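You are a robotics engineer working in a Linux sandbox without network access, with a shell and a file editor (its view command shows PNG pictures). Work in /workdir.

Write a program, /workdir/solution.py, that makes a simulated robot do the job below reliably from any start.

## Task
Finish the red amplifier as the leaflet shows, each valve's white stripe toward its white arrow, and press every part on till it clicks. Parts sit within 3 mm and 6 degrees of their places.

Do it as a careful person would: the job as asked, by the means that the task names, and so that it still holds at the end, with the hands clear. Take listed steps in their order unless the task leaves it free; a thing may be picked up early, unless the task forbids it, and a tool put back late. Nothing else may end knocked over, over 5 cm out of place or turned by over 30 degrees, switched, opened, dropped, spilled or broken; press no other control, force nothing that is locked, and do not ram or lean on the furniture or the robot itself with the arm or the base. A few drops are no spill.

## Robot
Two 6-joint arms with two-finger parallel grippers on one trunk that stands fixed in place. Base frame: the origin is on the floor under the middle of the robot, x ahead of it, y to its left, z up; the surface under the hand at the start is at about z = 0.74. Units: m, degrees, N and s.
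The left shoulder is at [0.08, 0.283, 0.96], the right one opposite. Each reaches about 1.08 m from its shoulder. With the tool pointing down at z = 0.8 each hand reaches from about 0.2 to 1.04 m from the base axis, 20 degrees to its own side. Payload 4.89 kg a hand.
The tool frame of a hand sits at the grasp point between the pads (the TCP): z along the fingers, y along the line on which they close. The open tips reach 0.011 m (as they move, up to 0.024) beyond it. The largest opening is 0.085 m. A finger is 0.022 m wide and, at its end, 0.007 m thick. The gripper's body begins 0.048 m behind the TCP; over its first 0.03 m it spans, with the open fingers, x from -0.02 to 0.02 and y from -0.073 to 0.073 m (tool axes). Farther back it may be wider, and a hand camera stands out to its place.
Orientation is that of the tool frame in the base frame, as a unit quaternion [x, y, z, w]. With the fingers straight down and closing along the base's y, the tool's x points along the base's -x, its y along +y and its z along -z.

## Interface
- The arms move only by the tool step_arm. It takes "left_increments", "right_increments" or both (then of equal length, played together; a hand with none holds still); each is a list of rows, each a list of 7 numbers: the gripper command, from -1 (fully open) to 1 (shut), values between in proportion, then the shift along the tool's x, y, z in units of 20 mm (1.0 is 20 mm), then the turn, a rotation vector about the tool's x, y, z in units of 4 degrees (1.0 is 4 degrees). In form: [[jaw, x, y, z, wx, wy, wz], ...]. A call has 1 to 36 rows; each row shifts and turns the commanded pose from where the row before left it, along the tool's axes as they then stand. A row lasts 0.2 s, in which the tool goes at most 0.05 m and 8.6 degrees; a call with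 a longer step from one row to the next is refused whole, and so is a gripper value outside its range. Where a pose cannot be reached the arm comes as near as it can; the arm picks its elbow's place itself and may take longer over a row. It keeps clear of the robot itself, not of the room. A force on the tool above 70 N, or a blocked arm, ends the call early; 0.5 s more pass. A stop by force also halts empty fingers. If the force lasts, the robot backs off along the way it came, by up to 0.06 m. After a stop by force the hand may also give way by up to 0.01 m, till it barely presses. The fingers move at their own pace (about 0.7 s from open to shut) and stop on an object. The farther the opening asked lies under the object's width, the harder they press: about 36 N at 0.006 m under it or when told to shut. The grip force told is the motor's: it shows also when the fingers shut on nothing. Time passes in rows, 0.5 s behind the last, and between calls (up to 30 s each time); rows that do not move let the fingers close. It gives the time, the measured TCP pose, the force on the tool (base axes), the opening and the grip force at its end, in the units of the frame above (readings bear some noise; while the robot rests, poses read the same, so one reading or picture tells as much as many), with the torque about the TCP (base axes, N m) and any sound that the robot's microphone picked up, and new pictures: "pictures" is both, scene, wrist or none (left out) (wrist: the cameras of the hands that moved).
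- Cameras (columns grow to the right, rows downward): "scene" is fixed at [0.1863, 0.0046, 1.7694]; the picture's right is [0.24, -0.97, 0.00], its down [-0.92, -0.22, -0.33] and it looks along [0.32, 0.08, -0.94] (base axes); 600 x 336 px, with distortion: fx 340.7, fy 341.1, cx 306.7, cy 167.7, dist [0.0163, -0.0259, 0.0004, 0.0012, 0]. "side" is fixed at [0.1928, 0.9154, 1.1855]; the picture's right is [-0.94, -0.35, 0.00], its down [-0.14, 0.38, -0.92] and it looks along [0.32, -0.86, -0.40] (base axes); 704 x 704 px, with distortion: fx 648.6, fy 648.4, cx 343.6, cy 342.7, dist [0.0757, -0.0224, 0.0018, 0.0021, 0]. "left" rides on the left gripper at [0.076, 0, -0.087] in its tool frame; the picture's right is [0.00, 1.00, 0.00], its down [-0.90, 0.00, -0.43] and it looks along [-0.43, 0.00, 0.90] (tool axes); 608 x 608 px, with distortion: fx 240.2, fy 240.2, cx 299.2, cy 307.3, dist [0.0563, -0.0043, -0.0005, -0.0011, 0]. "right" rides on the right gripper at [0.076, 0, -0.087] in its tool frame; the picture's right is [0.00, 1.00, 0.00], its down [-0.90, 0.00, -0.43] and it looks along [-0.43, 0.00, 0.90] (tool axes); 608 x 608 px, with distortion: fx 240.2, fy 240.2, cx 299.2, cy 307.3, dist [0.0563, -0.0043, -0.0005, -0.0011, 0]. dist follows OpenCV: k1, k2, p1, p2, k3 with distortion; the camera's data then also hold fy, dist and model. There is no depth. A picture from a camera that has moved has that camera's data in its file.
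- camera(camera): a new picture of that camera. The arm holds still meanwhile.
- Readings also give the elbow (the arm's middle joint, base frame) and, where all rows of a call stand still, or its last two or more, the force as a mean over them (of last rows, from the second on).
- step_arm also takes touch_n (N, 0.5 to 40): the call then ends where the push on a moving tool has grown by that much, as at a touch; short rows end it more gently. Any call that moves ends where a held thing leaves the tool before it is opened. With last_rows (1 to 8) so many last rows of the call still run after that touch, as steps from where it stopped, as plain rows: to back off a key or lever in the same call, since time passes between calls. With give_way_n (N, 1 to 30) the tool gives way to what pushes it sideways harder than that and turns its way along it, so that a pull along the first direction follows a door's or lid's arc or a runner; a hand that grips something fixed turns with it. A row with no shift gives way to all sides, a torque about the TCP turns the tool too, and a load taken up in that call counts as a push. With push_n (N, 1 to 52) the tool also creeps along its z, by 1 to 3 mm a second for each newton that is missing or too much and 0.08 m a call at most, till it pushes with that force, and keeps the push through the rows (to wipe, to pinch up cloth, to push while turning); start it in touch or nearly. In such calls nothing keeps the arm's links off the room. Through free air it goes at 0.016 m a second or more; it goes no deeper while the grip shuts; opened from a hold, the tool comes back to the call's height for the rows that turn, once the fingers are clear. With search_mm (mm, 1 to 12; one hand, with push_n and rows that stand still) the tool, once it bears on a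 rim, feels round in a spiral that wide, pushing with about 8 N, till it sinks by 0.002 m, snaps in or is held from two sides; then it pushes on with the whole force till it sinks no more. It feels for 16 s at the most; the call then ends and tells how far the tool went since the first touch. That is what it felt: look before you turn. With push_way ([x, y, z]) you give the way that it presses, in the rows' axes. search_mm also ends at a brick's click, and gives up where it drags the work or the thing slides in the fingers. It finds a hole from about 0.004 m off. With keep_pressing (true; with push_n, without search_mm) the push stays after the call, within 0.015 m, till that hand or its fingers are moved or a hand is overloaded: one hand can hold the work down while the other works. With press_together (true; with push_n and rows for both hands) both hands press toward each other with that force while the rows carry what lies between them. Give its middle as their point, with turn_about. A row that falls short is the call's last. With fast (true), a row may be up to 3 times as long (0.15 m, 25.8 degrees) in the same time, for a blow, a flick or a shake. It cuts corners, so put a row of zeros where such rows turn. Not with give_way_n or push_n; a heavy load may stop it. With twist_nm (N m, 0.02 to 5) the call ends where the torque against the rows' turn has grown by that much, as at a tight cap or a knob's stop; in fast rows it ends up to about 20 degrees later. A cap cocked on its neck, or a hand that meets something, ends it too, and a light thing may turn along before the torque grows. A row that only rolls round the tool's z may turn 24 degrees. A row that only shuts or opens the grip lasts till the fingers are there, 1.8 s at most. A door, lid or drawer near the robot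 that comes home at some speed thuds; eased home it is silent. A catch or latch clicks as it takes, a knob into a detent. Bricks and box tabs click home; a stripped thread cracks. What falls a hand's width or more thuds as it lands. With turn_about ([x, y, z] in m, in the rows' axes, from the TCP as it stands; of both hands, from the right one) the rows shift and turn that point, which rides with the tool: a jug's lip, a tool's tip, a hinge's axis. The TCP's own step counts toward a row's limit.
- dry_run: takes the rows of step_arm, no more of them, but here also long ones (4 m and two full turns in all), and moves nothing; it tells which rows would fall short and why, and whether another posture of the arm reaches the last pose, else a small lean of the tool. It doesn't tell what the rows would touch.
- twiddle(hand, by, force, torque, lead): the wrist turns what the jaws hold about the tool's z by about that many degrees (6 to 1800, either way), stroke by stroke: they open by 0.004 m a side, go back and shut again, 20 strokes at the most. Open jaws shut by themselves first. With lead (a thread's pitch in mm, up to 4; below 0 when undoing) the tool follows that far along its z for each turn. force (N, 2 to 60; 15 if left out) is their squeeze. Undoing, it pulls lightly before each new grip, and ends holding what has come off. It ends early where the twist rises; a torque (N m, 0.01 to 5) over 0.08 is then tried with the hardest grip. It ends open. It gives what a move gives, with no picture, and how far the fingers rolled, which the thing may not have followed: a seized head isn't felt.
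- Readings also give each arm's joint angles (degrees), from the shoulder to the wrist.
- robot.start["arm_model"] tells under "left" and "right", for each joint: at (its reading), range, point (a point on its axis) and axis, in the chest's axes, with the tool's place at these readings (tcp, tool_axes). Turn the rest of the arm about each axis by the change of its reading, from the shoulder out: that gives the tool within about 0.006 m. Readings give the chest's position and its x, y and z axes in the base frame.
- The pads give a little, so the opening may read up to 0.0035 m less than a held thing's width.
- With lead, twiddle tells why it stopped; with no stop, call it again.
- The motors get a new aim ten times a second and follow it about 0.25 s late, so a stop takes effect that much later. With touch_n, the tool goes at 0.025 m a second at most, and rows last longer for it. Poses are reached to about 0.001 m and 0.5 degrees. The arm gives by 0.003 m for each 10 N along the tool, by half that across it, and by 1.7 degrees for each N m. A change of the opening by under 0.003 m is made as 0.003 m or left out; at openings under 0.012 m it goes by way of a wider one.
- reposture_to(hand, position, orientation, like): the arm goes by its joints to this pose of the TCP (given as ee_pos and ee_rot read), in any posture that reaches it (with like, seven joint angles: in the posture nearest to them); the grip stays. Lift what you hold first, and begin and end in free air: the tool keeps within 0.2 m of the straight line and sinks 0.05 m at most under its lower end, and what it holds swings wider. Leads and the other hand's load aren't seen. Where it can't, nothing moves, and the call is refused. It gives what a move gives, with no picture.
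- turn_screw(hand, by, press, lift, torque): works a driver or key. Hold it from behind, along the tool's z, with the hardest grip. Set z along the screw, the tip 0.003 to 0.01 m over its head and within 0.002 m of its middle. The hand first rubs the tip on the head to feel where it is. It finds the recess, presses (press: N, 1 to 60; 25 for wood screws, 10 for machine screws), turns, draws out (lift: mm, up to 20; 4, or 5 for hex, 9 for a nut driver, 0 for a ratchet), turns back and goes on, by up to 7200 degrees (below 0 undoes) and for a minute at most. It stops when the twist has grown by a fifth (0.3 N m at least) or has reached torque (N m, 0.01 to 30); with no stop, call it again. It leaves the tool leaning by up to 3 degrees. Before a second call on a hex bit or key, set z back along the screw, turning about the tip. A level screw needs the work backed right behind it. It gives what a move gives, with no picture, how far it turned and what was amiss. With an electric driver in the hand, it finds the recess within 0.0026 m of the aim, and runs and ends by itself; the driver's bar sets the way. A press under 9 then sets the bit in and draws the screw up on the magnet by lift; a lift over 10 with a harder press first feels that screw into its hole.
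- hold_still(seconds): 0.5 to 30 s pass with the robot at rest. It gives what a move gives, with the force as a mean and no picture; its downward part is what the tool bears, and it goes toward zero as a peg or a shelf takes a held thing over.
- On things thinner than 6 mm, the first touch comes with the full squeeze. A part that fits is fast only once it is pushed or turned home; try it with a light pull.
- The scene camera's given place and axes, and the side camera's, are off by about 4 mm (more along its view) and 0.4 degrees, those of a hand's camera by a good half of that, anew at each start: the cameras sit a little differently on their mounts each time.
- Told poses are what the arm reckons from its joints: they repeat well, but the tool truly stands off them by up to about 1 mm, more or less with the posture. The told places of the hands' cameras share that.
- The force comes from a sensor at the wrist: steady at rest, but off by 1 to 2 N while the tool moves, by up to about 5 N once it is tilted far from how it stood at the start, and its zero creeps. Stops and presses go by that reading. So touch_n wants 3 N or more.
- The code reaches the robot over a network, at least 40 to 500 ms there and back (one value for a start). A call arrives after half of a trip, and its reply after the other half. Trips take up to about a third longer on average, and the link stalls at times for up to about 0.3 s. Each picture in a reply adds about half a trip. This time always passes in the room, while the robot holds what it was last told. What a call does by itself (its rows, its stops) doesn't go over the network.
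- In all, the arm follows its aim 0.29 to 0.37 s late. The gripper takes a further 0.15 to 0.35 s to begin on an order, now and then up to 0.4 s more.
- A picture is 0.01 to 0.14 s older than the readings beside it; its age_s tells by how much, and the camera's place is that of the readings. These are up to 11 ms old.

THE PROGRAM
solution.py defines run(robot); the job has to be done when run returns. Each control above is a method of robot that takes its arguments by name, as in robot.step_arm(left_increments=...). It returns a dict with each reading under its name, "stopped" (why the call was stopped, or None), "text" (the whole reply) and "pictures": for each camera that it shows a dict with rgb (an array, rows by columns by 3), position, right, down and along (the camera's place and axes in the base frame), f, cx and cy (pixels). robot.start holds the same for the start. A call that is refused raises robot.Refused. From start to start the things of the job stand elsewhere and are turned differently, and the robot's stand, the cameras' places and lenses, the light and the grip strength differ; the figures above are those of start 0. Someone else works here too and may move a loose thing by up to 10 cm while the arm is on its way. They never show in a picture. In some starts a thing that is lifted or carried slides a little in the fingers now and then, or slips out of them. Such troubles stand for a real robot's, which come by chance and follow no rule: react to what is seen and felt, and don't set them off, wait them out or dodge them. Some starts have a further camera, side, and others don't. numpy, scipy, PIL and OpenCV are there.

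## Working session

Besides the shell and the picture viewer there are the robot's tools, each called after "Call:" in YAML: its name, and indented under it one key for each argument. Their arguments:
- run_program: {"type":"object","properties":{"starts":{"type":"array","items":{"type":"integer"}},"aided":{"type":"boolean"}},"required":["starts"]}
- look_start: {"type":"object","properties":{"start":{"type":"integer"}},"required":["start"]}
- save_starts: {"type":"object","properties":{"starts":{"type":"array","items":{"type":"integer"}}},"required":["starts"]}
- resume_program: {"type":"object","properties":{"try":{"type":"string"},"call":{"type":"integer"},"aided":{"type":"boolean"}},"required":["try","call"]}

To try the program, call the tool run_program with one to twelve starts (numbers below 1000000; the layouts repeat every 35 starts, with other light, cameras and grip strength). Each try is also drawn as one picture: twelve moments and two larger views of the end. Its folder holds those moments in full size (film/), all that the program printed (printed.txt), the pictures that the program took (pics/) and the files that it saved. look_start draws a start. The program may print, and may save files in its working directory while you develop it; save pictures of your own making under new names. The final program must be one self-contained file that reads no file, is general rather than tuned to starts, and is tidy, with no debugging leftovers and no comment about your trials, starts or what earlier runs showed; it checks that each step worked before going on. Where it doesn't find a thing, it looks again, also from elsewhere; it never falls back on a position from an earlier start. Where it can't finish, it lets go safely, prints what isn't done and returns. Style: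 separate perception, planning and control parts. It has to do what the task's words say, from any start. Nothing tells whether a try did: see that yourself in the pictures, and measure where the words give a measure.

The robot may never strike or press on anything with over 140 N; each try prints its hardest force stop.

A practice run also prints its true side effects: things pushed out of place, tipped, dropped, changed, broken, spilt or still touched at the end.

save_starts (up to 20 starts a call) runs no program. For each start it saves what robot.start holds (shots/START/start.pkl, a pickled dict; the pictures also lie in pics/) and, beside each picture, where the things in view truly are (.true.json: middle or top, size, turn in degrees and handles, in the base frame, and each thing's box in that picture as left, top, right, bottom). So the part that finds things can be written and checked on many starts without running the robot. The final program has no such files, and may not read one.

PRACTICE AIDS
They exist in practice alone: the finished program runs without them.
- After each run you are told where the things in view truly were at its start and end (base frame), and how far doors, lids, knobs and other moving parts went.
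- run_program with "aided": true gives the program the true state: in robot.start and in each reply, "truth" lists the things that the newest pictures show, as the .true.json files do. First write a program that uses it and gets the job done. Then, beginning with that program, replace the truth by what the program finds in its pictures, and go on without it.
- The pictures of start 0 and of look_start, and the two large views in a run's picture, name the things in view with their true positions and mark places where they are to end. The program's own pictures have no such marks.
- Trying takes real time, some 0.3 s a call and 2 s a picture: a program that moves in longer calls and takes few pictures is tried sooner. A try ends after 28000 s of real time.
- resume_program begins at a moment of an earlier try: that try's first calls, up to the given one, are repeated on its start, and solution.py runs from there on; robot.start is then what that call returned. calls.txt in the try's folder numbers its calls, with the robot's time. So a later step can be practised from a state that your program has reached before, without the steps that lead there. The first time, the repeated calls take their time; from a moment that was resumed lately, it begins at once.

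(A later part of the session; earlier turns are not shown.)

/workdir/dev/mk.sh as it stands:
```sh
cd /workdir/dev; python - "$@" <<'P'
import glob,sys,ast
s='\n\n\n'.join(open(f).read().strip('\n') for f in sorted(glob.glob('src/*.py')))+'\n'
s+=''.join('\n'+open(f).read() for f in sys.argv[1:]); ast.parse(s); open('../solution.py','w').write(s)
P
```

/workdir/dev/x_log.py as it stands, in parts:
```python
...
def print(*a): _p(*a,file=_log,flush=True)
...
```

View /tmp/m.png

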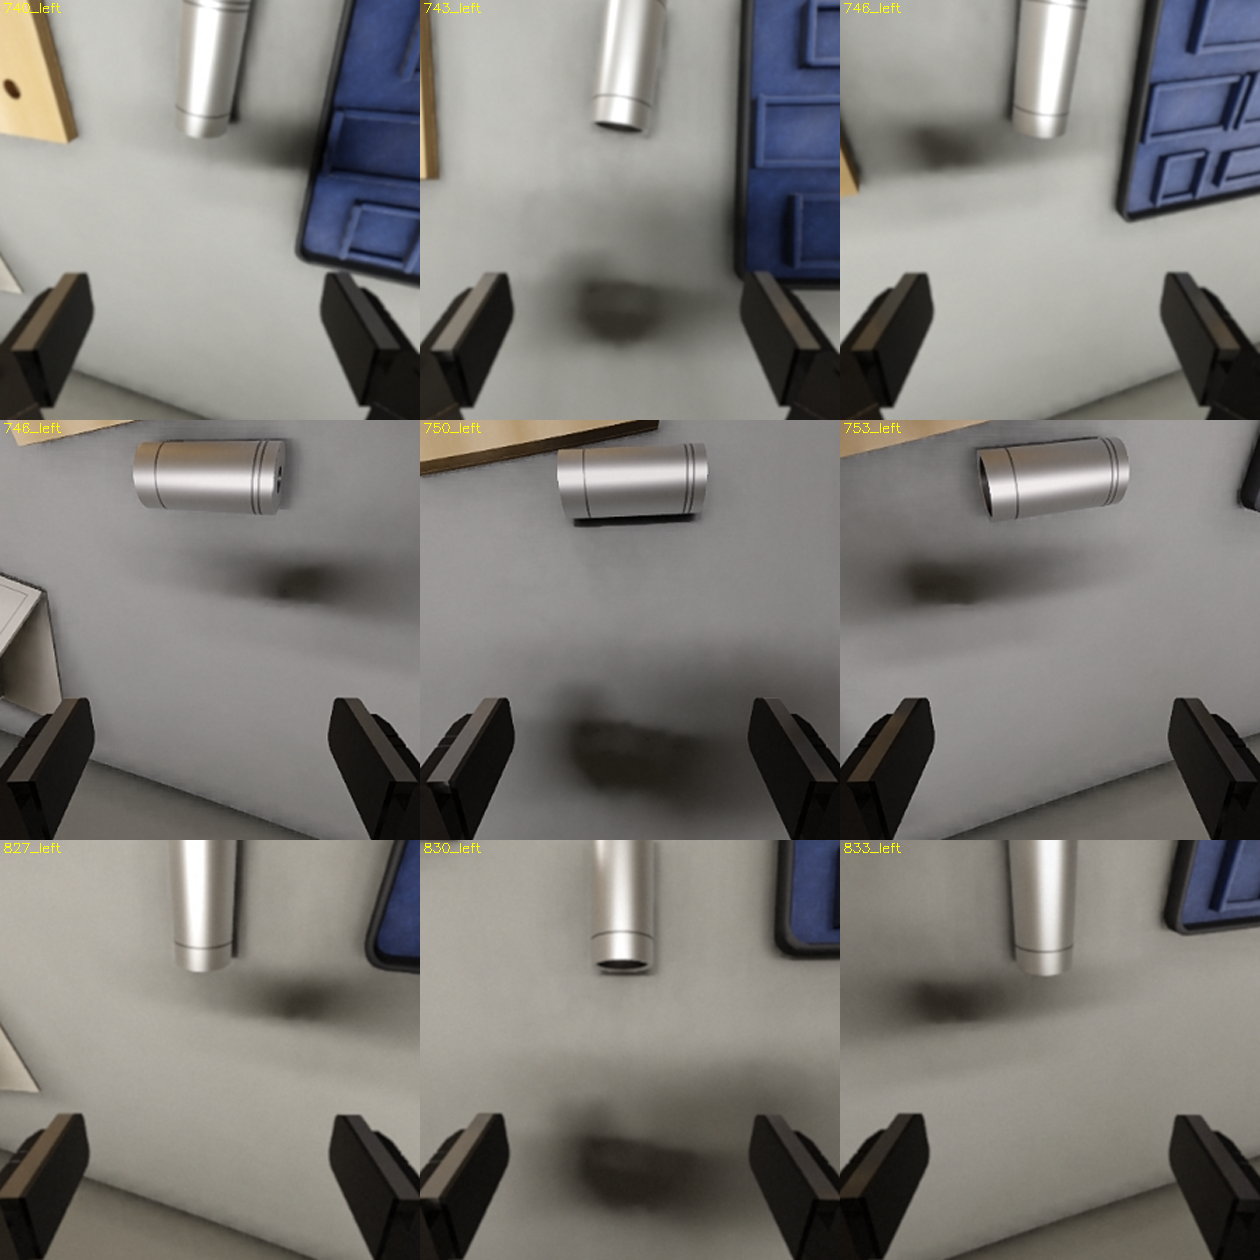

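```bash
cd /workdir/runs; f(){ awk -v a=$2 -v b=$3 'NR>=a && NR<=b' $1/calls.txt | awk '{d=$2-p; p=$2; printf "%s:%s(%.1f) ", $1,$4,d} END{print ""}'; }; f 050_start324 678 704; echo;  f 050_start327 688 716; echo; f 042_start211 765 794; grep -h -B12 "slipped" 0[23]*/log.txt | grep -v "feel 4\|as was asked" | cut -c1-200 | tail -90
```

```text
678:step_arm(1326.2) 679:dry_run(0.4) 680:step_arm(2.1) 681:step_arm(2.6) 682:camera(0.3) 683:dry_run(0.9) 684:step_arm(4.3) 685:camera(0.3) 686:dry_run(1.1) 687:step_arm(4.2) 688:camera(0.4) 689:dry_run(5.2) 690:step_arm(3.8) 691:step_arm(1.7) 692:step_arm(2.7) 693:step_arm(1.2) 694:step_arm(1.1) 695:step_arm(2.5) 696:step_arm(1.2) 697:step_arm(1.1) 698:step_arm(1.1) 699:step_arm(1.6) 700:step_arm(1.3) 701:dry_run(0.4) 702:step_arm(7.7) 703:dry_run(0.4) 704:step_arm(3.1) 

688:step_arm(1209.4) 689:step_arm(2.6) 690:camera(0.2) 691:dry_run(0.7) 692:step_arm(4.2) 693:camera(0.2) 694:dry_run(0.7) 695:step_arm(4.2) 696:camera(0.2) 697:dry_run(5.4) 698:step_arm(3.2) 699:step_arm(1.5) 700:step_arm(2.7) 701:step_arm(1.0) 702:step_arm(1.1) 703:step_arm(2.4) 704:step_arm(1.1) 705:step_arm(1.0) 706:step_arm(1.1) 707:step_arm(2.3) 708:step_arm(1.2) 709:dry_run(0.3) 710:step_arm(5.8) 711:dry_run(0.3) 712:step_arm(1.7) 713:step_arm(3.9) 714:step_arm(2.1) 715:dry_run(0.3) 716:step_arm(3.5) 

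765:dry_run(1631.1) 766:step_arm(3.3) 767:dry_run(0.4) 768:step_arm(2.1) 769:step_arm(2.6) 770:camera(0.3) 771:dry_run(0.9) 772:step_arm(4.3) 773:camera(0.3) 774:dry_run(1.0) 775:step_arm(4.2) 776:camera(0.3) 777:dry_run(7.3) 778:step_arm(3.7) 779:step_arm(1.7) 780:step_arm(2.7) 781:step_arm(1.1) 782:step_arm(1.1) 783:step_arm(2.6) 784:step_arm(1.1) 785:step_arm(1.1) 786:step_arm(1.1) 787:step_arm(1.7) 788:step_arm(1.3) 789:dry_run(0.4) 790:step_arm(9.4) 791:dry_run(0.4) 792:step_arm(3.5) 793:step_arm(2.0) 794:dry_run(0.4) 
  [615-629 p108 t1327] inspect left tall shield [13.   0.  21.6] [-1.    0.    0.01] 0.31 x90 err [0.  0.1 0. ] tilt 135 yaw 109.0
  [629-629 p108 t1327] hand_over None None
  [629-637 p108 t1354] put_down tall shield [635.5 324.8 755.8] [1.   0.01 0.  ] 0.30
  [637-647 p111 t1375] look_closely left tall shield [635.3 325.7 756. ] [1.   0.01 0.  ] 0.72 err [-0.7 -0.3  0. ] tilt 90 yaw 91.0
      ! call 659 None stopped in row 2 (left hand): the held thing left the tool; the commanded pose is now the measured one
Setback: the tall shield slipped out of the left hand.
--
  [391-404 p66 t817] inspect right short shield [ 1.6  0.  24.8] [-0.06  0.   -1.  ] 0.04 x90 err [-0.1  1.1 -1.4] tilt 47 yaw 34.0
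  [408-409 p67 t831] check_amplifier True 0.73 err [-0.5 -0.1] 0.1
  [411-412 p68 t836] check_amplifier True 0.72 err [-0.4 -0.1] 0.2
      feel 30.0 False [ 0.5 -0.3  8.8] [-2. -4. 18.]
      feel 36 True [ 0.4 -0.4 18.2] [-1. -1.  2.]
  [404-429 p68 t870] fit True short shield
The short shield is fitted.
  [429-441 p71 t899] look_closely left tall shield [709.  137.1 770. ] [-0.58  0.81  0.  ] 0.71 err [-0.   0.1  0. ] tilt 91 yaw 37.0
  [441-453 p71 t929] pick left grasp w32 o48 m19.4 firm axis [-0. -0. -1.] width 31.2
      ! call 456 thud stopped in row 7 (left hand): the held thing left the tool; the commanded pose is now the measured one
Setback: the tall shield slipped out of the left hand.
--
  [616-617 p100 t1298] check_amplifier True 0.70 err [-0.6  0. ] 0.4
      feel 30.0 False [ 0.7 -0.   6. ] [-1. -1. 16.]
      feel 36 True [ 0.7  0.3 17.4] [-1. -0.  2.]
  [609-632 p100 t1330] fit True right tall shield
The right tall shield is fitted.
  [632-645 p104 t1344] search volume knob 0 tone knob 0.48 | volume knob 0.45 | jack adapter 0.44
  [645-655 p107 t1371] look_closely right volume knob [ 390.7 -145.3  754.4] [-0.48  0.04  0.88] 0.63 err [-0.3 -0.3 -0.6] tilt 26 yaw 95.0
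  [655-667 p107 t1398] pick right grasp w34 o50 m12.8 firm axis [ 0.48 -0.04 -0.88] width 33.1
      ! call 669 None stopped in row 4 (right hand): the held thing left the tool; the commanded pose is now the measured one
Setback: the right arm was stopped on its way: stopped in row 4 (right hand): the held thing left the tool; the commanded pose is now the measured one.
the volume knob slipped out of the right hand
--
  [911-928 p145 t1927] fit True volume knob
The volume knob is fitted.
  [928-942 p149 t1945] search tone knob 0 tone knob 0.46 | jack adapter 0.44
  [942-952 p152 t1975] look_closely right tone knob [381.8 -93.5 752. ] [0.99 0.17 0.  ] 0.37 err [-0.2  0.5  0. ] tilt 90 yaw 99.0
  [952-964 p152 t2004] pick right grasp w24 o40 m15.7 firm axis [ 0. -0. -1.] width 23.0
      holes 2.96 -0.04
  [964-979 p157 t2032] inspect right tone knob [-13.2   0.   12.1] [ 1.   -0.   -0.09] 0.18 x90 err [-0.  -0.5 -0.9] tilt 41 yaw 70.0
  [979-979 p157 t2032] hand_over None None
  [979-987 p157 t2059] put_down tone knob [ 694.5 -259.4  753.7] [-0.01  1.    0.  ] 0.30
  [987-1000 p160 t2086] look_closely right tone knob [ 694.7 -257.5  752. ] [-0.01  1.    0.  ] 0.50 err [-0.3 -0.5  0. ] tilt 90 yaw 0.0
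      ! call 1012 None stopped in row 2 (right hand): the held thing left the tool; the commanded pose is now the measured one
Setback: the tone knob slipped out of the right hand.
--
  [0-16 p4 t19] map_table 1.21 1.13 0.78 1.49 wall 0.948 err [-3.1  1.7] -0.4
  [16-29 p7 t48] calibrate left [ 1.8 -0.  -7.   0.  -0.   0. ] err [-0.4 -0. ] -0.3
  [29-40 p10 t70] calibrate right [-0.2 -0.1  1.4 -0.2 -0.1 -0.1] err [-0.9 -0. ] -0.4
  [40-56 p14 t93] map_table 1.32 1.17 1.02 1.46 wall 0.943 err [-1.4 -0.4] -0.4
  [56-70 p18 t120] search short valve 0 tall valve 0.77 | tall valve 0.59 | short valve 0.52 | tall shield 0.49 | tall shield 0.44 | short shield 0.41
  [70-80 p21 t168] look_closely left short valve [415.5  16.1 750.5] [-0.84  0.53  0.  ] 0.61 err [-0.5 -0.9  0.5] tilt 90 yaw 149.0
      ! call 92 None stopped in row 2 (left hand): the held thing left the tool; the commanded pose is now the measured one
Setback: the short valve slipped out of the left hand.
--
  [650-665 p111 t1455] hand_over right tall shield [-0.1  0.2 30.7] [ 0.    0.01 -1.  ] 0.39
  [665-678 p115 t1482] inspect right tall shield [ 0.1  0.  30.7] [ 0.  0. -1.] 0.25 x90 err [ 0.3 -0.4 -0.6] tilt 45 yaw 93.0
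  [682-683 p116 t1495] check_amplifier True 0.75 err [-1.3 -0.1] -0.3
  [685-686 p117 t1499] check_amplifier True 0.61 err [-1.3 -0.1] -0.3
      ! call 691 snap 
      feel 30.0 False [1.  0.6 8. ] [-2.  1. 23.]
  [678-695 p117 t1521] fit True right tall shield
The right tall shield is fitted.
  [695-706 p120 t1548] look_closely right volume knob [ 550.  -414.6  759. ] [0. 0. 1.] 0.61 err [-1.   0.4  0. ] tilt 0 yaw 95.0
  [706-718 p120 t1578] pick right grasp w34 o50 m14.4 firm axis [ 0.  0. -1.] width 32.6
      ! call 720 None stopped in row 2 (right hand): the held thing left the tool; the commanded pose is now the measured one
Setback: the volume knob slipped out of the right hand.
--
      twist 0.2 0.73 true 0.2 [-0. -0. -1.] 0
      feel 30.0 True [ 0.3  0.6 12.6] [ 2. -1. -0.]
  [335-367 p62 t707] fit True right tall valve
The right tall valve is fitted.
  [367-378 p65 t738] look_closely left short shield [524.7 375.8 756. ] [ 0.95 -0.32  0.  ] 0.72 err [-0.3 -0.2  0. ] tilt 90 yaw 71.0
  [378-390 p65 t766] pick left grasp w50 o66 m12.3 LOOSE axis [-0. -0. -1.] width 50.3
  [390-395 p65 t778] put_down short shield [605.8 309.4 759.4] [-1.   -0.01  0.  ] 0.30
  [395-405 p68 t797] look_closely left short shield [606.7 312.2 756. ] [-1.   -0.01  0.  ] 0.60 err [-0.3 -0.8  0. ] tilt 90 yaw -90.0
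  [405-417 p68 t824] pick left grasp w32 o48 m19.4 firm axis [ 0. -0. -1.] width 31.6
      ! call 419 None stopped in row 5 (left hand): the held thing left the tool; the commanded pose is now the measured one
Setback: the short shield slipped out of the left hand.
--
  [160-176 p42 t1197] map_table 1.18 1.14 0.94 1.41 wall 0.893 err [-1.5 -2. ] -0.1
  [176-188 p45 t1223] look_closely left short shield [664.4 203.8 765. ] [ 0.  0. -1.] 0.30 err [ 184.4  204.8 -185. ] tilt 135 yaw 156.0
  [188-200 p45 t1250] pick left grasp w32 o48 m14.7 firm axis [-0. -0. -1.] width 32.0
  [200-213 p49 t1275] inspect left short shield [ 1.6  0.  19.6] [-0.01  0.    1.  ] 0.50 x90 err [-0.7  0.4 -0.5] tilt 136 yaw -108.0
Setback: the right arm found no clear way.
  [220-225 p49 t1314] put_down short shield [574.3 265.3 764.6] [ 0.  0. -1.] 0.30
  [218-228 p49 t1319] recover 
  [228-244 p53 t1337] map_table 1.17 1.14 0.98 1.42 wall 0.893 err [-1.5 -2. ] -0.1
  [244-256 p56 t1360] look_closely left short shield [573.8 265.  765. ] [ 0.  0. -1.] 0.29 err [-1.2 -1.   0. ] tilt 180 yaw 137.0
  [256-268 p56 t1389] pick left grasp w32 o48 m14.7 firm axis [-0.  0. -1.] width 31.6
      ! call 270 thud stopped in row 14 (left hand): the held thing left the tool; the commanded pose is now the measured one
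Setback: the short shield slipped out of the left hand.
```

Call:
run_program:
  starts: [364,366,367,368,369,370]

```text
start 364: the program ran to its end; ended at 1455 s after 872 calls; force stops 0; side effects: none; picture: runs/051_start364/film.png
truly, at the start (base frame, m): headphone amplifier middle [0.578, -0.023, 0.784], turned 18.0 degrees; short valve middle [0.587, 0.287, 0.75], turned 2.0 degrees; tall valve middle [0.505, 0.24, 0.782], turned 74.0 degrees; tall valve middle [0.487, 0.116, 0.75], turned 162.0 degrees; short valve shield middle [0.478, 0.175, 0.77], turned 80.0 degrees; tall valve shield middle [0.326, 0.282, 0.756], turned 124.0 degrees; tall valve shield middle [0.666, 0.223, 0.756], turned 44.0 degrees; volume knob middle [0.452, -0.201, 0.759], turned 111.0 degrees; tone knob middle [0.515, -0.244, 0.759], turned 72.0 degrees; jack adapter middle [0.564, -0.266, 0.779], turned -94.0 degrees; knob board middle [0.494, -0.261, 0.761], turned -94.0 degrees; amplifier leaflet middle [0.828, -0.064, 0.873], turned -93.0 degrees; recorder case middle [0.585, 0.56, 0.749], turned -90.0 degrees; recorder foot joint middle [0.43, 0.48, 0.762], turned -90.0 degrees; recorder head joint middle [0.43, 0.597, 0.763], turned -90.0 degrees; valve board middle [0.505, 0.205, 0.747], turned -90.0 degrees
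truly, at the end (base frame, m): headphone amplifier middle [0.578, -0.024, 0.784], turned 18.0 degrees; short valve middle [0.576, -0.017, 0.801], turned 16.0 degrees; tall valve middle [0.515, -0.036, 0.812], turned 17.0 degrees; tall valve middle [0.637, 0.003, 0.812], turned 17.0 degrees; short valve shield middle [0.576, -0.017, 0.808], turned 135.0 degrees; tall valve shield middle [0.515, -0.036, 0.819], turned 79.0 degrees; tall valve shield middle [0.637, 0.003, 0.819], turned 153.0 degrees; volume knob middle [0.533, -0.092, 0.794], turned 34.0 degrees; tone knob middle [0.594, -0.072, 0.794], turned 0.0 degrees; jack adapter middle [0.655, -0.053, 0.782], turned -98.0 degrees; recorder foot joint middle [0.43, 0.48, 0.762], turned -90.0 degrees; recorder middle joint middle [0.367, 0.555, 0.76], turned -90.0 degrees; recorder head joint middle [0.43, 0.597, 0.763], turned -90.0 degrees; recorder rest middle [0.4, 0.555, 0.746], turned -90.0 degrees; recorder case middle [0.585, 0.56, 0.749], turned -90.0 degrees; knob board middle [0.495, -0.261, 0.761], turned -94.0 degrees
The short valve is fitted.
The left tall valve is fitted.
The right tall valve is fitted.
The short shield is fitted.
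The right tall shield is fitted.
The left tall shield is fitted.
The volume knob is fitted.
The tone knob is fitted.
The jack adapter is fitted.

start 366: the program ran to its end; ended at 1474 s after 844 calls; force stops 0; side effects: none; picture: runs/051_start366/film.png
truly, at the start (base frame, m): headphone amplifier middle [0.451, 0.009, 0.784], turned 178.0 degrees; short valve middle [0.444, 0.165, 0.75], turned -90.0 degrees; tall valve middle [0.557, 0.158, 0.75], turned -106.0 degrees; tall valve middle [0.575, 0.29, 0.782], turned -90.0 degrees; short valve shield middle [0.443, 0.373, 0.756], turned 69.0 degrees; tall valve shield middle [0.571, 0.248, 0.77], turned -92.0 degrees; tall valve shield middle [0.631, 0.17, 0.756], turned -23.0 degrees; volume knob middle [0.599, -0.147, 0.759], turned 111.0 degrees; tone knob middle [0.479, -0.274, 0.754], turned -76.0 degrees; jack adapter middle [0.574, -0.203, 0.779], turned -90.0 degrees; knob board middle [0.504, -0.204, 0.761], turned -90.0 degrees; valve board middle [0.505, 0.255, 0.747], turned -90.0 degrees; amplifier leaflet middle [0.813, 0.125, 0.873], turned -99.0 degrees; recorder foot joint middle [0.43, 0.53, 0.762], turned -90.0 degrees
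truly, at the end (base frame, m): headphone amplifier middle [0.451, 0.009, 0.784], turned 178.0 degrees; short valve middle [0.451, 0.002, 0.801], turned 178.0 degrees; tall valve middle [0.514, 0.0, 0.812], turned 177.0 degrees; tall valve middle [0.387, 0.004, 0.812], turned 179.0 degrees; short valve shield middle [0.451, 0.002, 0.808], turned 89.0 degrees; tall valve shield middle [0.514, 0.0, 0.819], turned 87.0 degrees; tall valve shield middle [0.387, 0.004, 0.819], turned -121.0 degrees; volume knob middle [0.516, 0.058, 0.794], turned -164.0 degrees; tone knob middle [0.452, 0.06, 0.794], turned 163.0 degrees; jack adapter middle [0.388, 0.062, 0.782], turned 9.0 degrees; recorder foot joint middle [0.43, 0.53, 0.762], turned -90.0 degrees; recorder middle joint middle [0.367, 0.605, 0.76], turned -90.0 degrees; recorder head joint middle [0.43, 0.647, 0.763], turned -90.0 degrees; recorder rest middle [0.4, 0.605, 0.746], turned -90.0 degrees; recorder case middle [0.585, 0.61, 0.749], turned -90.0 degrees; valve board middle [0.505, 0.255, 0.747], turned -90.0 degrees
The short valve is fitted.
The left tall valve is fitted.
The right tall valve is fitted.
The short shield is fitted.
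The left tall shield is fitted.
The right tall shield is fitted.
The volume knob is fitted.
The tone knob is fitted.
The jack adapter is fitted.

start 367: the program ran to its end; ended at 1575 s after 841 calls; force stops 0; side effects: none; picture: runs/051_start367/film.png
truly, at the start (base frame, m): headphone amplifier middle [0.495, -0.083, 0.784], turned -129.0 degrees; short valve middle [0.62, 0.224, 0.75], turned 0.0 degrees; tall valve middle [0.475, 0.183, 0.782], turned -92.0 degrees; tall valve middle [0.667, 0.108, 0.75], turned -108.0 degrees; short valve shield middle [0.554, 0.144, 0.77], turned 5.0 degrees; tall valve shield middle [0.391, 0.098, 0.756], turned -172.0 degrees; tall valve shield middle [0.464, 0.343, 0.756], turned 98.0 degrees; volume knob middle [0.39, -0.362, 0.756], turned -48.0 degrees; tone knob middle [0.525, -0.302, 0.759], turned -131.0 degrees; jack adapter middle [0.564, -0.299, 0.779], turned -86.0 degrees; knob board middle [0.494, -0.303, 0.761], turned -86.0 degrees; valve board middle [0.543, 0.145, 0.747], turned -92.0 degrees; amplifier leaflet middle [0.846, -0.128, 0.873], turned -86.0 degrees; recorder foot joint middle [0.43, 0.43, 0.762], turned -90.0 degrees; recorder case middle [0.585, 0.51, 0.749], turned -90.0 degrees; recorder middle joint middle [0.367, 0.505, 0.76], turned -90.0 degrees
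truly, at the end (base frame, m): headphone amplifier middle [0.495, -0.083, 0.784], turned -129.0 degrees; short valve middle [0.5, -0.087, 0.801], turned -127.0 degrees; tall valve middle [0.54, -0.037, 0.812], turned -128.0 degrees; tall valve middle [0.46, -0.137, 0.812], turned -128.0 degrees; short valve shield middle [0.5, -0.087, 0.808], turned 82.0 degrees; tall valve shield middle [0.54, -0.037, 0.819], turned 96.0 degrees; tall valve shield middle [0.46, -0.137, 0.819], turned -114.0 degrees; volume knob middle [0.495, -0.001, 0.794], turned -99.0 degrees; tone knob middle [0.455, -0.051, 0.794], turned -114.0 degrees; jack adapter middle [0.415, -0.101, 0.782], turned -116.0 degrees; recorder foot joint middle [0.43, 0.43, 0.762], turned -90.0 degrees; recorder head joint middle [0.43, 0.547, 0.763], turned -90.0 degrees; recorder middle joint middle [0.367, 0.505, 0.76], turned -90.0 degrees; recorder rest middle [0.4, 0.505, 0.746], turned -90.0 degrees; recorder case middle [0.585, 0.51, 0.749], turned -90.0 degrees; knob board middle [0.494, -0.303, 0.761], turned -87.0 degrees
The short valve is fitted.
The left tall valve is fitted.
The right tall valve is fitted.
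The short shield is fitted.
The left tall shield is fitted.
The right tall shield is fitted.
The volume knob is fitted.
The tone knob is fitted.
The jack adapter is fitted.

start 368: the program ran to its end; ended at 1969 s after 972 calls; force stops 0; side effects: none; picture: runs/051_start368/film.png
truly, at the start (base frame, m): headphone amplifier middle [0.38, -0.066, 0.784], turned -174.0 degrees; short valve middle [0.344, 0.074, 0.75], turned 177.0 degrees; tall valve middle [0.435, 0.07, 0.75], turned -177.0 degrees; tall valve middle [0.515, 0.239, 0.75], turned 78.0 degrees; short valve shield middle [0.424, 0.183, 0.77], turned -174.0 degrees; tall valve shield middle [0.377, 0.242, 0.765], turned 49.0 degrees; tall valve shield middle [0.509, 0.187, 0.77], turned 174.0 degrees; volume knob middle [0.511, -0.34, 0.755], turned 146.0 degrees; tone knob middle [0.382, -0.331, 0.754], turned -118.0 degrees; jack adapter middle [0.523, -0.269, 0.779], turned -94.0 degrees; amplifier leaflet middle [0.747, -0.213, 0.873], turned -105.0 degrees; knob board middle [0.453, -0.264, 0.761], turned -94.0 degrees; valve board middle [0.455, 0.155, 0.747], turned -90.0 degrees
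truly, at the end (base frame, m): headphone amplifier middle [0.38, -0.066, 0.784], turned -174.0 degrees; short valve middle [0.381, -0.073, 0.801], turned -174.0 degrees; tall valve middle [0.444, -0.067, 0.812], turned -176.0 degrees; tall valve middle [0.317, -0.08, 0.812], turned -172.0 degrees; short valve shield middle [0.381, -0.073, 0.808], turned 126.0 degrees; tall valve shield middle [0.444, -0.067, 0.819], turned -70.0 degrees; tall valve shield middle [0.317, -0.08, 0.819], turned -24.0 degrees; volume knob middle [0.438, -0.009, 0.794], turned 108.0 degrees; tone knob middle [0.375, -0.016, 0.794], turned 142.0 degrees; jack adapter middle [0.311, -0.022, 0.782], turned 105.0 degrees; recorder foot joint middle [0.38, 0.43, 0.762], turned -90.0 degrees; recorder head joint middle [0.38, 0.547, 0.763], turned -90.0 degrees; recorder middle joint middle [0.317, 0.505, 0.76], turned -90.0 degrees; recorder rest middle [0.35, 0.505, 0.746], turned -90.0 degrees; recorder case middle [0.535, 0.51, 0.749], turned -90.0 degrees; knob board middle [0.453, -0.264, 0.761], turned -94.0 degrees
The short valve is fitted.
The left tall valve is fitted.
The right tall valve is fitted.
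The short shield is fitted.
Setback: the tall shield slipped out of the left hand.
The right tall shield is fitted.
The left tall shield is fitted.
The volume knob is fitted.
The tone knob is fitted.
The jack adapter is fitted.

start 369: the program ran to its end; ended at 1522 s after 882 calls; force stops 0; side effects: none; picture: runs/051_start369/film.png
truly, at the start (base frame, m): headphone amplifier middle [0.443, 0.006, 0.784], turned -49.0 degrees; short valve middle [0.552, 0.156, 0.75], turned -69.0 degrees; tall valve middle [0.614, 0.165, 0.75], turned -68.0 degrees; tall valve middle [0.632, 0.31, 0.75], turned 80.0 degrees; short valve shield middle [0.448, 0.213, 0.77], turned 174.0 degrees; tall valve shield middle [0.478, 0.348, 0.764], turned 158.0 degrees; tall valve shield middle [0.388, 0.251, 0.766], turned 135.0 degrees; volume knob middle [0.539, -0.279, 0.754], turned -80.0 degrees; tone knob middle [0.62, -0.279, 0.752], turned 48.0 degrees; jack adapter middle [0.575, -0.205, 0.779], turned -90.0 degrees; knob board middle [0.505, -0.205, 0.761], turned -90.0 degrees; valve board middle [0.505, 0.255, 0.747], turned -90.0 degrees; amplifier leaflet middle [0.809, 0.039, 0.873], turned -80.0 degrees; recorder foot joint middle [0.43, 0.53, 0.762], turned -90.0 degrees
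truly, at the end (base frame, m): headphone amplifier middle [0.443, 0.006, 0.784], turned -49.0 degrees; short valve middle [0.448, 0.011, 0.801], turned -47.0 degrees; tall valve middle [0.49, -0.037, 0.812], turned -49.0 degrees; tall valve middle [0.406, 0.059, 0.812], turned -48.0 degrees; short valve shield middle [0.448, 0.011, 0.808], turned -79.0 degrees; tall valve shield middle [0.406, 0.059, 0.819], turned 86.0 degrees; tall valve shield middle [0.49, -0.037, 0.819], turned 101.0 degrees; volume knob middle [0.362, 0.021, 0.794], turned -79.0 degrees; tone knob middle [0.404, -0.028, 0.794], turned 146.0 degrees; jack adapter middle [0.447, -0.076, 0.782], turned 23.0 degrees; recorder foot joint middle [0.43, 0.53, 0.762], turned -90.0 degrees; recorder middle joint middle [0.367, 0.605, 0.76], turned -90.0 degrees; recorder head joint middle [0.43, 0.647, 0.763], turned -90.0 degrees; recorder rest middle [0.4, 0.605, 0.746], turned -90.0 degrees; recorder case middle [0.585, 0.61, 0.749], turned -90.0 degrees; valve board middle [0.505, 0.255, 0.747], turned -90.0 degrees
The short valve is fitted.
The right tall valve is fitted.
The left tall valve is fitted.
The short shield is fitted.
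The left tall shield is fitted.
The right tall shield is fitted.
The volume knob is fitted.
The tone knob is fitted.
The jack adapter is fitted.

start 370: the program ran to its end; ended at 1695 s after 884 calls; force stops 0; side effects: none; picture: runs/051_start370/film.png
truly, at the start (base frame, m): headphone amplifier middle [0.497, 0.07, 0.784], turned -104.0 degrees; short valve middle [0.507, 0.344, 0.771], turned -98.0 degrees; tall valve middle [0.628, 0.275, 0.75], turned -31.0 degrees; tall valve middle [0.366, 0.365, 0.75], turned 158.0 degrees; short valve shield middle [0.609, 0.386, 0.763], turned 126.0 degrees; tall valve shield middle [0.407, 0.257, 0.77], turned 88.0 degrees; tall valve shield middle [0.498, 0.309, 0.77], turned 33.0 degrees; volume knob middle [0.391, -0.145, 0.755], turned 95.0 degrees; tone knob middle [0.382, -0.094, 0.752], turned 99.0 degrees; jack adapter middle [0.569, -0.17, 0.779], turned -98.0 degrees; valve board middle [0.502, 0.309, 0.747], turned -98.0 degrees; recorder foot joint middle [0.43, 0.58, 0.762], turned -90.0 degrees; knob board middle [0.5, -0.16, 0.761], turned -98.0 degrees; recorder case middle [0.585, 0.66, 0.749], turned -90.0 degrees; recorder middle joint middle [0.367, 0.655, 0.76], turned -90.0 degrees; recorder head joint middle [0.43, 0.697, 0.763], turned -90.0 degrees
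truly, at the end (base frame, m): headphone amplifier middle [0.497, 0.07, 0.784], turned -104.0 degrees; short valve middle [0.503, 0.069, 0.801], turned -104.0 degrees; tall valve middle [0.519, 0.131, 0.812], turned -103.0 degrees; tall valve middle [0.488, 0.006, 0.812], turned -103.0 degrees; short valve shield middle [0.503, 0.069, 0.808], turned 138.0 degrees; tall valve shield middle [0.519, 0.131, 0.819], turned -133.0 degrees; tall valve shield middle [0.488, 0.006, 0.819], turned 0.0 degrees; volume knob middle [0.462, 0.144, 0.794], turned 46.0 degrees; tone knob middle [0.447, 0.082, 0.794], turned 121.0 degrees; jack adapter middle [0.432, 0.02, 0.782], turned 139.0 degrees; recorder foot joint middle [0.43, 0.58, 0.762], turned -90.0 degrees; recorder middle joint middle [0.367, 0.655, 0.76], turned -90.0 degrees; recorder rest middle [0.4, 0.655, 0.746], turned -90.0 degrees; recorder head joint middle [0.43, 0.697, 0.763], turned -90.0 degrees; valve board middle [0.502, 0.31, 0.747], turned -98.0 degrees; recorder case middle [0.585, 0.66, 0.749], turned -90.0 degrees
The short valve is fitted.
The left tall valve is fitted.
The right tall valve is fitted.
The short shield is fitted.
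The left tall shield is fitted.
The right tall shield is fitted.
The volume knob is fitted.
The tone knob is fitted.
The jack adapter is fitted.
```

Call:
run_program:
  starts: [406,408,409,410,411,412]

```text
start 406: the program ran to its end; ended at 1741 s after 993 calls; force stops 0; side effects: none; picture: runs/052_start406/film.png
truly, at the start (base frame, m): headphone amplifier middle [0.499, -0.031, 0.784], turned 8.0 degrees; short valve middle [0.499, 0.292, 0.75], turned -18.0 degrees; tall valve middle [0.377, 0.192, 0.75], turned 73.0 degrees; tall valve middle [0.617, 0.121, 0.75], turned 0.0 degrees; short valve shield middle [0.579, 0.301, 0.763], turned 29.0 degrees; tall valve shield middle [0.414, 0.142, 0.77], turned 139.0 degrees; tall valve shield middle [0.5, 0.217, 0.77], turned -101.0 degrees; volume knob middle [0.425, -0.216, 0.759], turned 30.0 degrees; tone knob middle [0.545, -0.18, 0.752], turned -30.0 degrees; jack adapter middle [0.523, -0.261, 0.779], turned -103.0 degrees; knob board middle [0.454, -0.245, 0.761], turned -103.0 degrees; recorder foot joint middle [0.43, 0.48, 0.762], turned -90.0 degrees; amplifier leaflet middle [0.826, 0.031, 0.873], turned -75.0 degrees; valve board middle [0.505, 0.205, 0.747], turned -90.0 degrees; recorder case middle [0.585, 0.56, 0.749], turned -90.0 degrees; recorder head joint middle [0.43, 0.597, 0.763], turned -90.0 degrees
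truly, at the end (base frame, m): headphone amplifier middle [0.498, -0.031, 0.784], turned 8.0 degrees; short valve middle [0.497, -0.024, 0.801], turned 7.0 degrees; tall valve middle [0.434, -0.034, 0.812], turned 10.0 degrees; tall valve middle [0.561, -0.015, 0.812], turned 8.0 degrees; short valve shield middle [0.497, -0.024, 0.808], turned 177.0 degrees; tall valve shield middle [0.434, -0.034, 0.819], turned 173.0 degrees; tall valve shield middle [0.561, -0.015, 0.819], turned 38.0 degrees; volume knob middle [0.443, -0.091, 0.794], turned 38.0 degrees; tone knob middle [0.506, -0.082, 0.794], turned -35.0 degrees; jack adapter middle [0.569, -0.072, 0.782], turned -112.0 degrees; recorder foot joint middle [0.43, 0.48, 0.762], turned -90.0 degrees; recorder middle joint middle [0.367, 0.555, 0.76], turned -90.0 degrees; recorder head joint middle [0.43, 0.597, 0.763], turned -90.0 degrees; recorder rest middle [0.4, 0.555, 0.746], turned -90.0 degrees; recorder case middle [0.585, 0.56, 0.749], turned -90.0 degrees; knob board middle [0.455, -0.246, 0.761], turned -103.0 degrees
The short valve is fitted.
The left tall valve is fitted.
The right tall valve is fitted.
The short shield is fitted.
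The left tall shield is fitted.
The right tall shield is fitted.
The volume knob is fitted.
The tone knob is fitted.
The jack adapter is fitted.

start 408: the program ran to its end; ended at 2206 s after 1217 calls; force stops 0; side effects: none; picture: runs/052_start408/film.png
truly, at the start (base frame, m): headphone amplifier middle [0.473, -0.121, 0.784], turned 141.0 degrees; short valve middle [0.327, 0.071, 0.75], turned 165.0 degrees; tall valve middle [0.376, 0.189, 0.75], turned 97.0 degrees; tall valve middle [0.431, 0.187, 0.775], turned 170.0 degrees; short valve shield middle [0.403, 0.049, 0.77], turned -6.0 degrees; tall valve shield middle [0.68, 0.124, 0.756], turned -7.0 degrees; tall valve shield middle [0.439, 0.073, 0.77], turned -166.0 degrees; volume knob middle [0.453, -0.414, 0.759], turned 180.0 degrees; tone knob middle [0.453, -0.292, 0.754], turned -16.0 degrees; jack adapter middle [0.528, -0.362, 0.779], turned -90.0 degrees; amplifier leaflet middle [0.78, -0.123, 0.873], turned -80.0 degrees; valve board middle [0.455, 0.105, 0.747], turned -90.0 degrees; knob board middle [0.458, -0.362, 0.761], turned -90.0 degrees; recorder case middle [0.535, 0.46, 0.749], turned -90.0 degrees; recorder foot joint middle [0.379, 0.38, 0.762], turned -90.0 degrees
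truly, at the end (base frame, m): headphone amplifier middle [0.473, -0.121, 0.784], turned 141.0 degrees; short valve middle [0.468, -0.126, 0.8], turned 139.0 degrees; tall valve middle [0.419, -0.086, 0.812], turned 141.0 degrees; tall valve middle [0.518, -0.167, 0.812], turned 142.0 degrees; short valve shield middle [0.468, -0.126, 0.808], turned -9.0 degrees; tall valve shield middle [0.518, -0.167, 0.819], turned -9.0 degrees; tall valve shield middle [0.419, -0.086, 0.819], turned 126.0 degrees; volume knob middle [0.555, -0.122, 0.794], turned 50.0 degrees; tone knob middle [0.505, -0.082, 0.794], turned 65.0 degrees; jack adapter middle [0.456, -0.041, 0.782], turned -30.0 degrees; recorder head joint middle [0.38, 0.497, 0.763], turned -90.0 degrees; recorder foot joint middle [0.379, 0.38, 0.762], turned -90.0 degrees; recorder middle joint middle [0.317, 0.455, 0.76], turned -90.0 degrees; recorder rest middle [0.35, 0.455, 0.746], turned -90.0 degrees; recorder case middle [0.535, 0.46, 0.749], turned -90.0 degrees; knob board middle [0.458, -0.362, 0.761], turned -90.0 degrees
The short valve is fitted.
The left tall valve is fitted.
The right tall valve is fitted.
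Setback: the short shield slipped out of the left hand.
Setback: the left hand missed the short shield.
The short shield is fitted.
The right tall shield is fitted.
The left tall shield is fitted.
The volume knob is fitted.
The tone knob is fitted.
The jack adapter is fitted.

start 409: the program ran to its end; ended at 1697 s after 852 calls; force stops 0; side effects: none; picture: runs/052_start409/film.png
truly, at the start (base frame, m): headphone amplifier middle [0.499, -0.053, 0.784], turned 158.0 degrees; short valve middle [0.547, 0.294, 0.75], turned 56.0 degrees; tall valve middle [0.341, 0.107, 0.75], turned -110.0 degrees; tall valve middle [0.415, 0.299, 0.75], turned 81.0 degrees; short valve shield middle [0.512, 0.251, 0.77], turned 16.0 degrees; tall valve shield middle [0.426, 0.162, 0.77], turned -55.0 degrees; tall valve shield middle [0.361, 0.254, 0.77], turned 96.0 degrees; volume knob middle [0.406, -0.218, 0.759], turned -74.0 degrees; tone knob middle [0.457, -0.222, 0.759], turned 28.0 degrees; jack adapter middle [0.531, -0.255, 0.779], turned -90.0 degrees; amplifier leaflet middle [0.779, -0.017, 0.873], turned -94.0 degrees; knob board middle [0.461, -0.254, 0.761], turned -90.0 degrees; valve board middle [0.455, 0.205, 0.747], turned -90.0 degrees
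truly, at the end (base frame, m): headphone amplifier middle [0.499, -0.053, 0.784], turned 158.0 degrees; short valve middle [0.496, -0.059, 0.801], turned 158.0 degrees; tall valve middle [0.555, -0.083, 0.812], turned 157.0 degrees; tall valve middle [0.437, -0.035, 0.812], turned 158.0 degrees; short valve shield middle [0.496, -0.059, 0.808], turned 37.0 degrees; tall valve shield middle [0.555, -0.083, 0.819], turned 143.0 degrees; tall valve shield middle [0.437, -0.035, 0.819], turned 113.0 degrees; volume knob middle [0.577, -0.029, 0.794], turned -22.0 degrees; tone knob middle [0.518, -0.005, 0.794], turned -70.0 degrees; jack adapter middle [0.458, 0.019, 0.782], turned -128.0 degrees; recorder foot joint middle [0.38, 0.48, 0.762], turned -90.0 degrees; recorder head joint middle [0.38, 0.597, 0.763], turned -90.0 degrees; recorder middle joint middle [0.317, 0.555, 0.76], turned -90.0 degrees; recorder rest middle [0.35, 0.555, 0.746], turned -90.0 degrees; recorder case middle [0.535, 0.56, 0.749], turned -90.0 degrees; knob board middle [0.461, -0.254, 0.761], turned -90.0 degrees
The short valve is fitted.
The left tall valve is fitted.
The right tall valve is fitted.
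The short shield is fitted.
The left tall shield is fitted.
The right tall shield is fitted.
The volume knob is fitted.
The tone knob is fitted.
The jack adapter is fitted.

start 410: the program ran to its end; ended at 1736 s after 906 calls; force stops 0; side effects: none; picture: runs/052_start410/film.png
truly, at the start (base frame, m): headphone amplifier middle [0.454, -0.137, 0.784], turned -149.0 degrees; short valve middle [0.519, -0.001, 0.751], turned -129.0 degrees; tall valve middle [0.638, 0.126, 0.75], turned -3.0 degrees; tall valve middle [0.388, 0.188, 0.75], turned -114.0 degrees; short valve shield middle [0.672, 0.017, 0.756], turned 175.0 degrees; tall valve shield middle [0.551, 0.127, 0.77], turned -150.0 degrees; tall valve shield middle [0.444, 0.098, 0.77], turned 12.0 degrees; volume knob middle [0.511, -0.382, 0.759], turned 27.0 degrees; tone knob middle [0.603, -0.41, 0.759], turned 26.0 degrees; jack adapter middle [0.6, -0.363, 0.779], turned -61.0 degrees; valve board middle [0.505, 0.105, 0.747], turned -90.0 degrees; knob board middle [0.539, -0.397, 0.761], turned -61.0 degrees; recorder foot joint middle [0.429, 0.38, 0.762], turned -90.0 degrees; amplifier leaflet middle [0.823, -0.14, 0.873], turned -80.0 degrees
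truly, at the end (base frame, m): headphone amplifier middle [0.453, -0.137, 0.784], turned -149.0 degrees; tall valve middle [0.402, -0.176, 0.812], turned -147.0 degrees; tall valve middle [0.512, -0.111, 0.812], turned -147.0 degrees; short valve shield middle [0.457, -0.143, 0.808], turned -74.0 degrees; tall valve shield middle [0.512, -0.111, 0.819], turned 135.0 degrees; tall valve shield middle [0.402, -0.176, 0.819], turned 91.0 degrees; volume knob middle [0.483, -0.061, 0.794], turned 148.0 degrees; tone knob middle [0.427, -0.093, 0.794], turned 14.0 degrees; jack adapter middle [0.372, -0.126, 0.782], turned -49.0 degrees; recorder head joint middle [0.429, 0.497, 0.763], turned -90.0 degrees; recorder middle joint middle [0.367, 0.455, 0.76], turned -90.0 degrees; recorder foot joint middle [0.429, 0.38, 0.762], turned -90.0 degrees; recorder rest middle [0.4, 0.455, 0.746], turned -90.0 degrees; knob board middle [0.539, -0.397, 0.761], turned -61.0 degrees; recorder case middle [0.585, 0.46, 0.749], turned -90.0 degrees
The short valve is fitted.
The left tall valve is fitted.
The right tall valve is fitted.
The short shield is fitted.
The left tall shield is fitted.
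The right tall shield is fitted.
The volume knob is fitted.
The tone knob is fitted.
The jack adapter is fitted.

start 411: the program ran to its end; ended at 1676 s after 1029 calls; force stops 0; side effects: none; picture: runs/052_start411/film.png
truly, at the start (base frame, m): headphone amplifier middle [0.465, -0.011, 0.784], turned -98.0 degrees; short valve middle [0.53, 0.159, 0.75], turned -106.0 degrees; tall valve middle [0.379, 0.287, 0.75], turned -177.0 degrees; tall valve middle [0.462, 0.24, 0.782], turned -89.0 degrees; short valve shield middle [0.255, 0.398, 0.756], turned 114.0 degrees; tall valve shield middle [0.271, 0.139, 0.765], turned -136.0 degrees; tall valve shield middle [0.443, 0.291, 0.765], turned 143.0 degrees; volume knob middle [0.465, -0.18, 0.754], turned 163.0 degrees; tone knob middle [0.408, -0.166, 0.752], turned 1.0 degrees; jack adapter middle [0.475, -0.255, 0.779], turned -90.0 degrees; amplifier leaflet middle [0.732, -0.055, 0.873], turned -98.0 degrees; recorder case middle [0.485, 0.56, 0.749], turned -90.0 degrees; recorder foot joint middle [0.33, 0.48, 0.762], turned -90.0 degrees; recorder head joint middle [0.33, 0.597, 0.763], turned -90.0 degrees; knob board middle [0.405, -0.255, 0.761], turned -90.0 degrees; recorder rest middle [0.3, 0.555, 0.746], turned -90.0 degrees
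truly, at the end (base frame, m): headphone amplifier middle [0.465, -0.011, 0.784], turned -98.0 degrees; short valve middle [0.472, -0.012, 0.801], turned -97.0 degrees; tall valve middle [0.464, -0.076, 0.812], turned -99.0 degrees; tall valve middle [0.481, 0.051, 0.812], turned -98.0 degrees; short valve shield middle [0.472, -0.012, 0.808], turned -127.0 degrees; tall valve shield middle [0.481, 0.051, 0.819], turned 68.0 degrees; tall valve shield middle [0.464, -0.076, 0.819], turned 82.0 degrees; volume knob middle [0.423, 0.059, 0.794], turned -37.0 degrees; tone knob middle [0.415, -0.005, 0.794], turned -143.0 degrees; jack adapter middle [0.406, -0.068, 0.782], turned -88.0 degrees; recorder foot joint middle [0.33, 0.48, 0.762], turned -90.0 degrees; recorder head joint middle [0.33, 0.597, 0.763], turned -90.0 degrees; recorder case middle [0.485, 0.56, 0.749], turned -90.0 degrees; recorder middle joint middle [0.267, 0.555, 0.76], turned -90.0 degrees; recorder rest middle [0.3, 0.555, 0.746], turned -90.0 degrees; knob board middle [0.405, -0.255, 0.761], turned -90.0 degrees
The short valve is fitted.
The left tall valve is fitted.
The right tall valve is fitted.
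The short shield is fitted.
The right tall shield is fitted.
The left tall shield is fitted.
Setback: the fingers did not get round the volume knob.
The volume knob is fitted.
The tone knob is fitted.
The jack adapter is fitted.

start 412: the program ran to its end; ended at 1663 s after 930 calls; force stops 0; side effects: none; picture: runs/052_start412/film.png
truly, at the start (base frame, m): headphone amplifier middle [0.439, 0.034, 0.784], turned -88.0 degrees; short valve middle [0.483, 0.342, 0.75], turned -26.0 degrees; tall valve middle [0.351, 0.191, 0.75], turned 89.0 degrees; tall valve middle [0.628, 0.296, 0.75], turned -95.0 degrees; short valve shield middle [0.505, 0.223, 0.779], turned -90.0 degrees; tall valve shield middle [0.346, 0.242, 0.756], turned 178.0 degrees; tall valve shield middle [0.586, 0.196, 0.77], turned 109.0 degrees; volume knob middle [0.538, -0.213, 0.759], turned 60.0 degrees; tone knob middle [0.418, -0.279, 0.759], turned -7.0 degrees; jack adapter middle [0.55, -0.263, 0.779], turned -108.0 degrees; knob board middle [0.484, -0.241, 0.761], turned -108.0 degrees; amplifier leaflet middle [0.765, -0.107, 0.873], turned -97.0 degrees; valve board middle [0.505, 0.255, 0.747], turned -90.0 degrees; recorder foot joint middle [0.429, 0.53, 0.762], turned -90.0 degrees; recorder case middle [0.585, 0.61, 0.749], turned -90.0 degrees
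truly, at the end (base frame, m): headphone amplifier middle [0.439, 0.034, 0.784], turned -88.0 degrees; short valve middle [0.446, 0.034, 0.801], turned -87.0 degrees; tall valve middle [0.443, 0.098, 0.812], turned -87.0 degrees; tall valve middle [0.449, -0.03, 0.812], turned -88.0 degrees; short valve shield middle [0.446, 0.034, 0.808], turned 93.0 degrees; tall valve shield middle [0.443, 0.098, 0.819], turned 107.0 degrees; tall valve shield middle [0.449, -0.03, 0.819], turned 62.0 degrees; volume knob middle [0.386, 0.096, 0.794], turned -27.0 degrees; tone knob middle [0.388, 0.032, 0.794], turned 78.0 degrees; jack adapter middle [0.391, -0.032, 0.782], turned -33.0 degrees; recorder foot joint middle [0.429, 0.53, 0.762], turned -90.0 degrees; recorder middle joint middle [0.367, 0.605, 0.76], turned -90.0 degrees; recorder head joint middle [0.429, 0.647, 0.763], turned -90.0 degrees; recorder rest middle [0.4, 0.605, 0.746], turned -90.0 degrees; recorder case middle [0.585, 0.61, 0.749], turned -90.0 degrees; valve board middle [0.505, 0.255, 0.747], turned -90.0 degrees
The short valve is fitted.
The left tall valve is fitted.
The right tall valve is fitted.
The short shield is fitted.
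The right tall shield is fitted.
The left tall shield is fitted.
Setback: the right hand missed the volume knob.
The volume knob is fitted.
The tone knob is fitted.
The jack adapter is fitted.
```

```bash
cd /workdir/dev; cat > x6.py <<'E'
def run(robot):
    print(robot.start['time_s'])
E
sh mk.sh x6.py; ls ../runs/052_start410/film; awk '$2>560 && $2<900 && NR%20==0' ../runs/052_start410/calls.txt | tr '\n' ';'
```

```text
00_0s.png
01_47s.png
02_89s.png
03_161s.png
04_261s.png
05_414s.png
06_578s.png
07_798s.png
08_983s.png
09_1218s.png
10_1426s.png
11_1736s.png
300 587.2 s step_arm;320 622.2 s dry_run;340 658.1 s dry_run;360 692.4 s step_arm;380 731.2 s dry_run;400 780.9 s step_arm;420 810.1 s step_arm;440 844.8 s step_arm;460 881.1 s camera;
```

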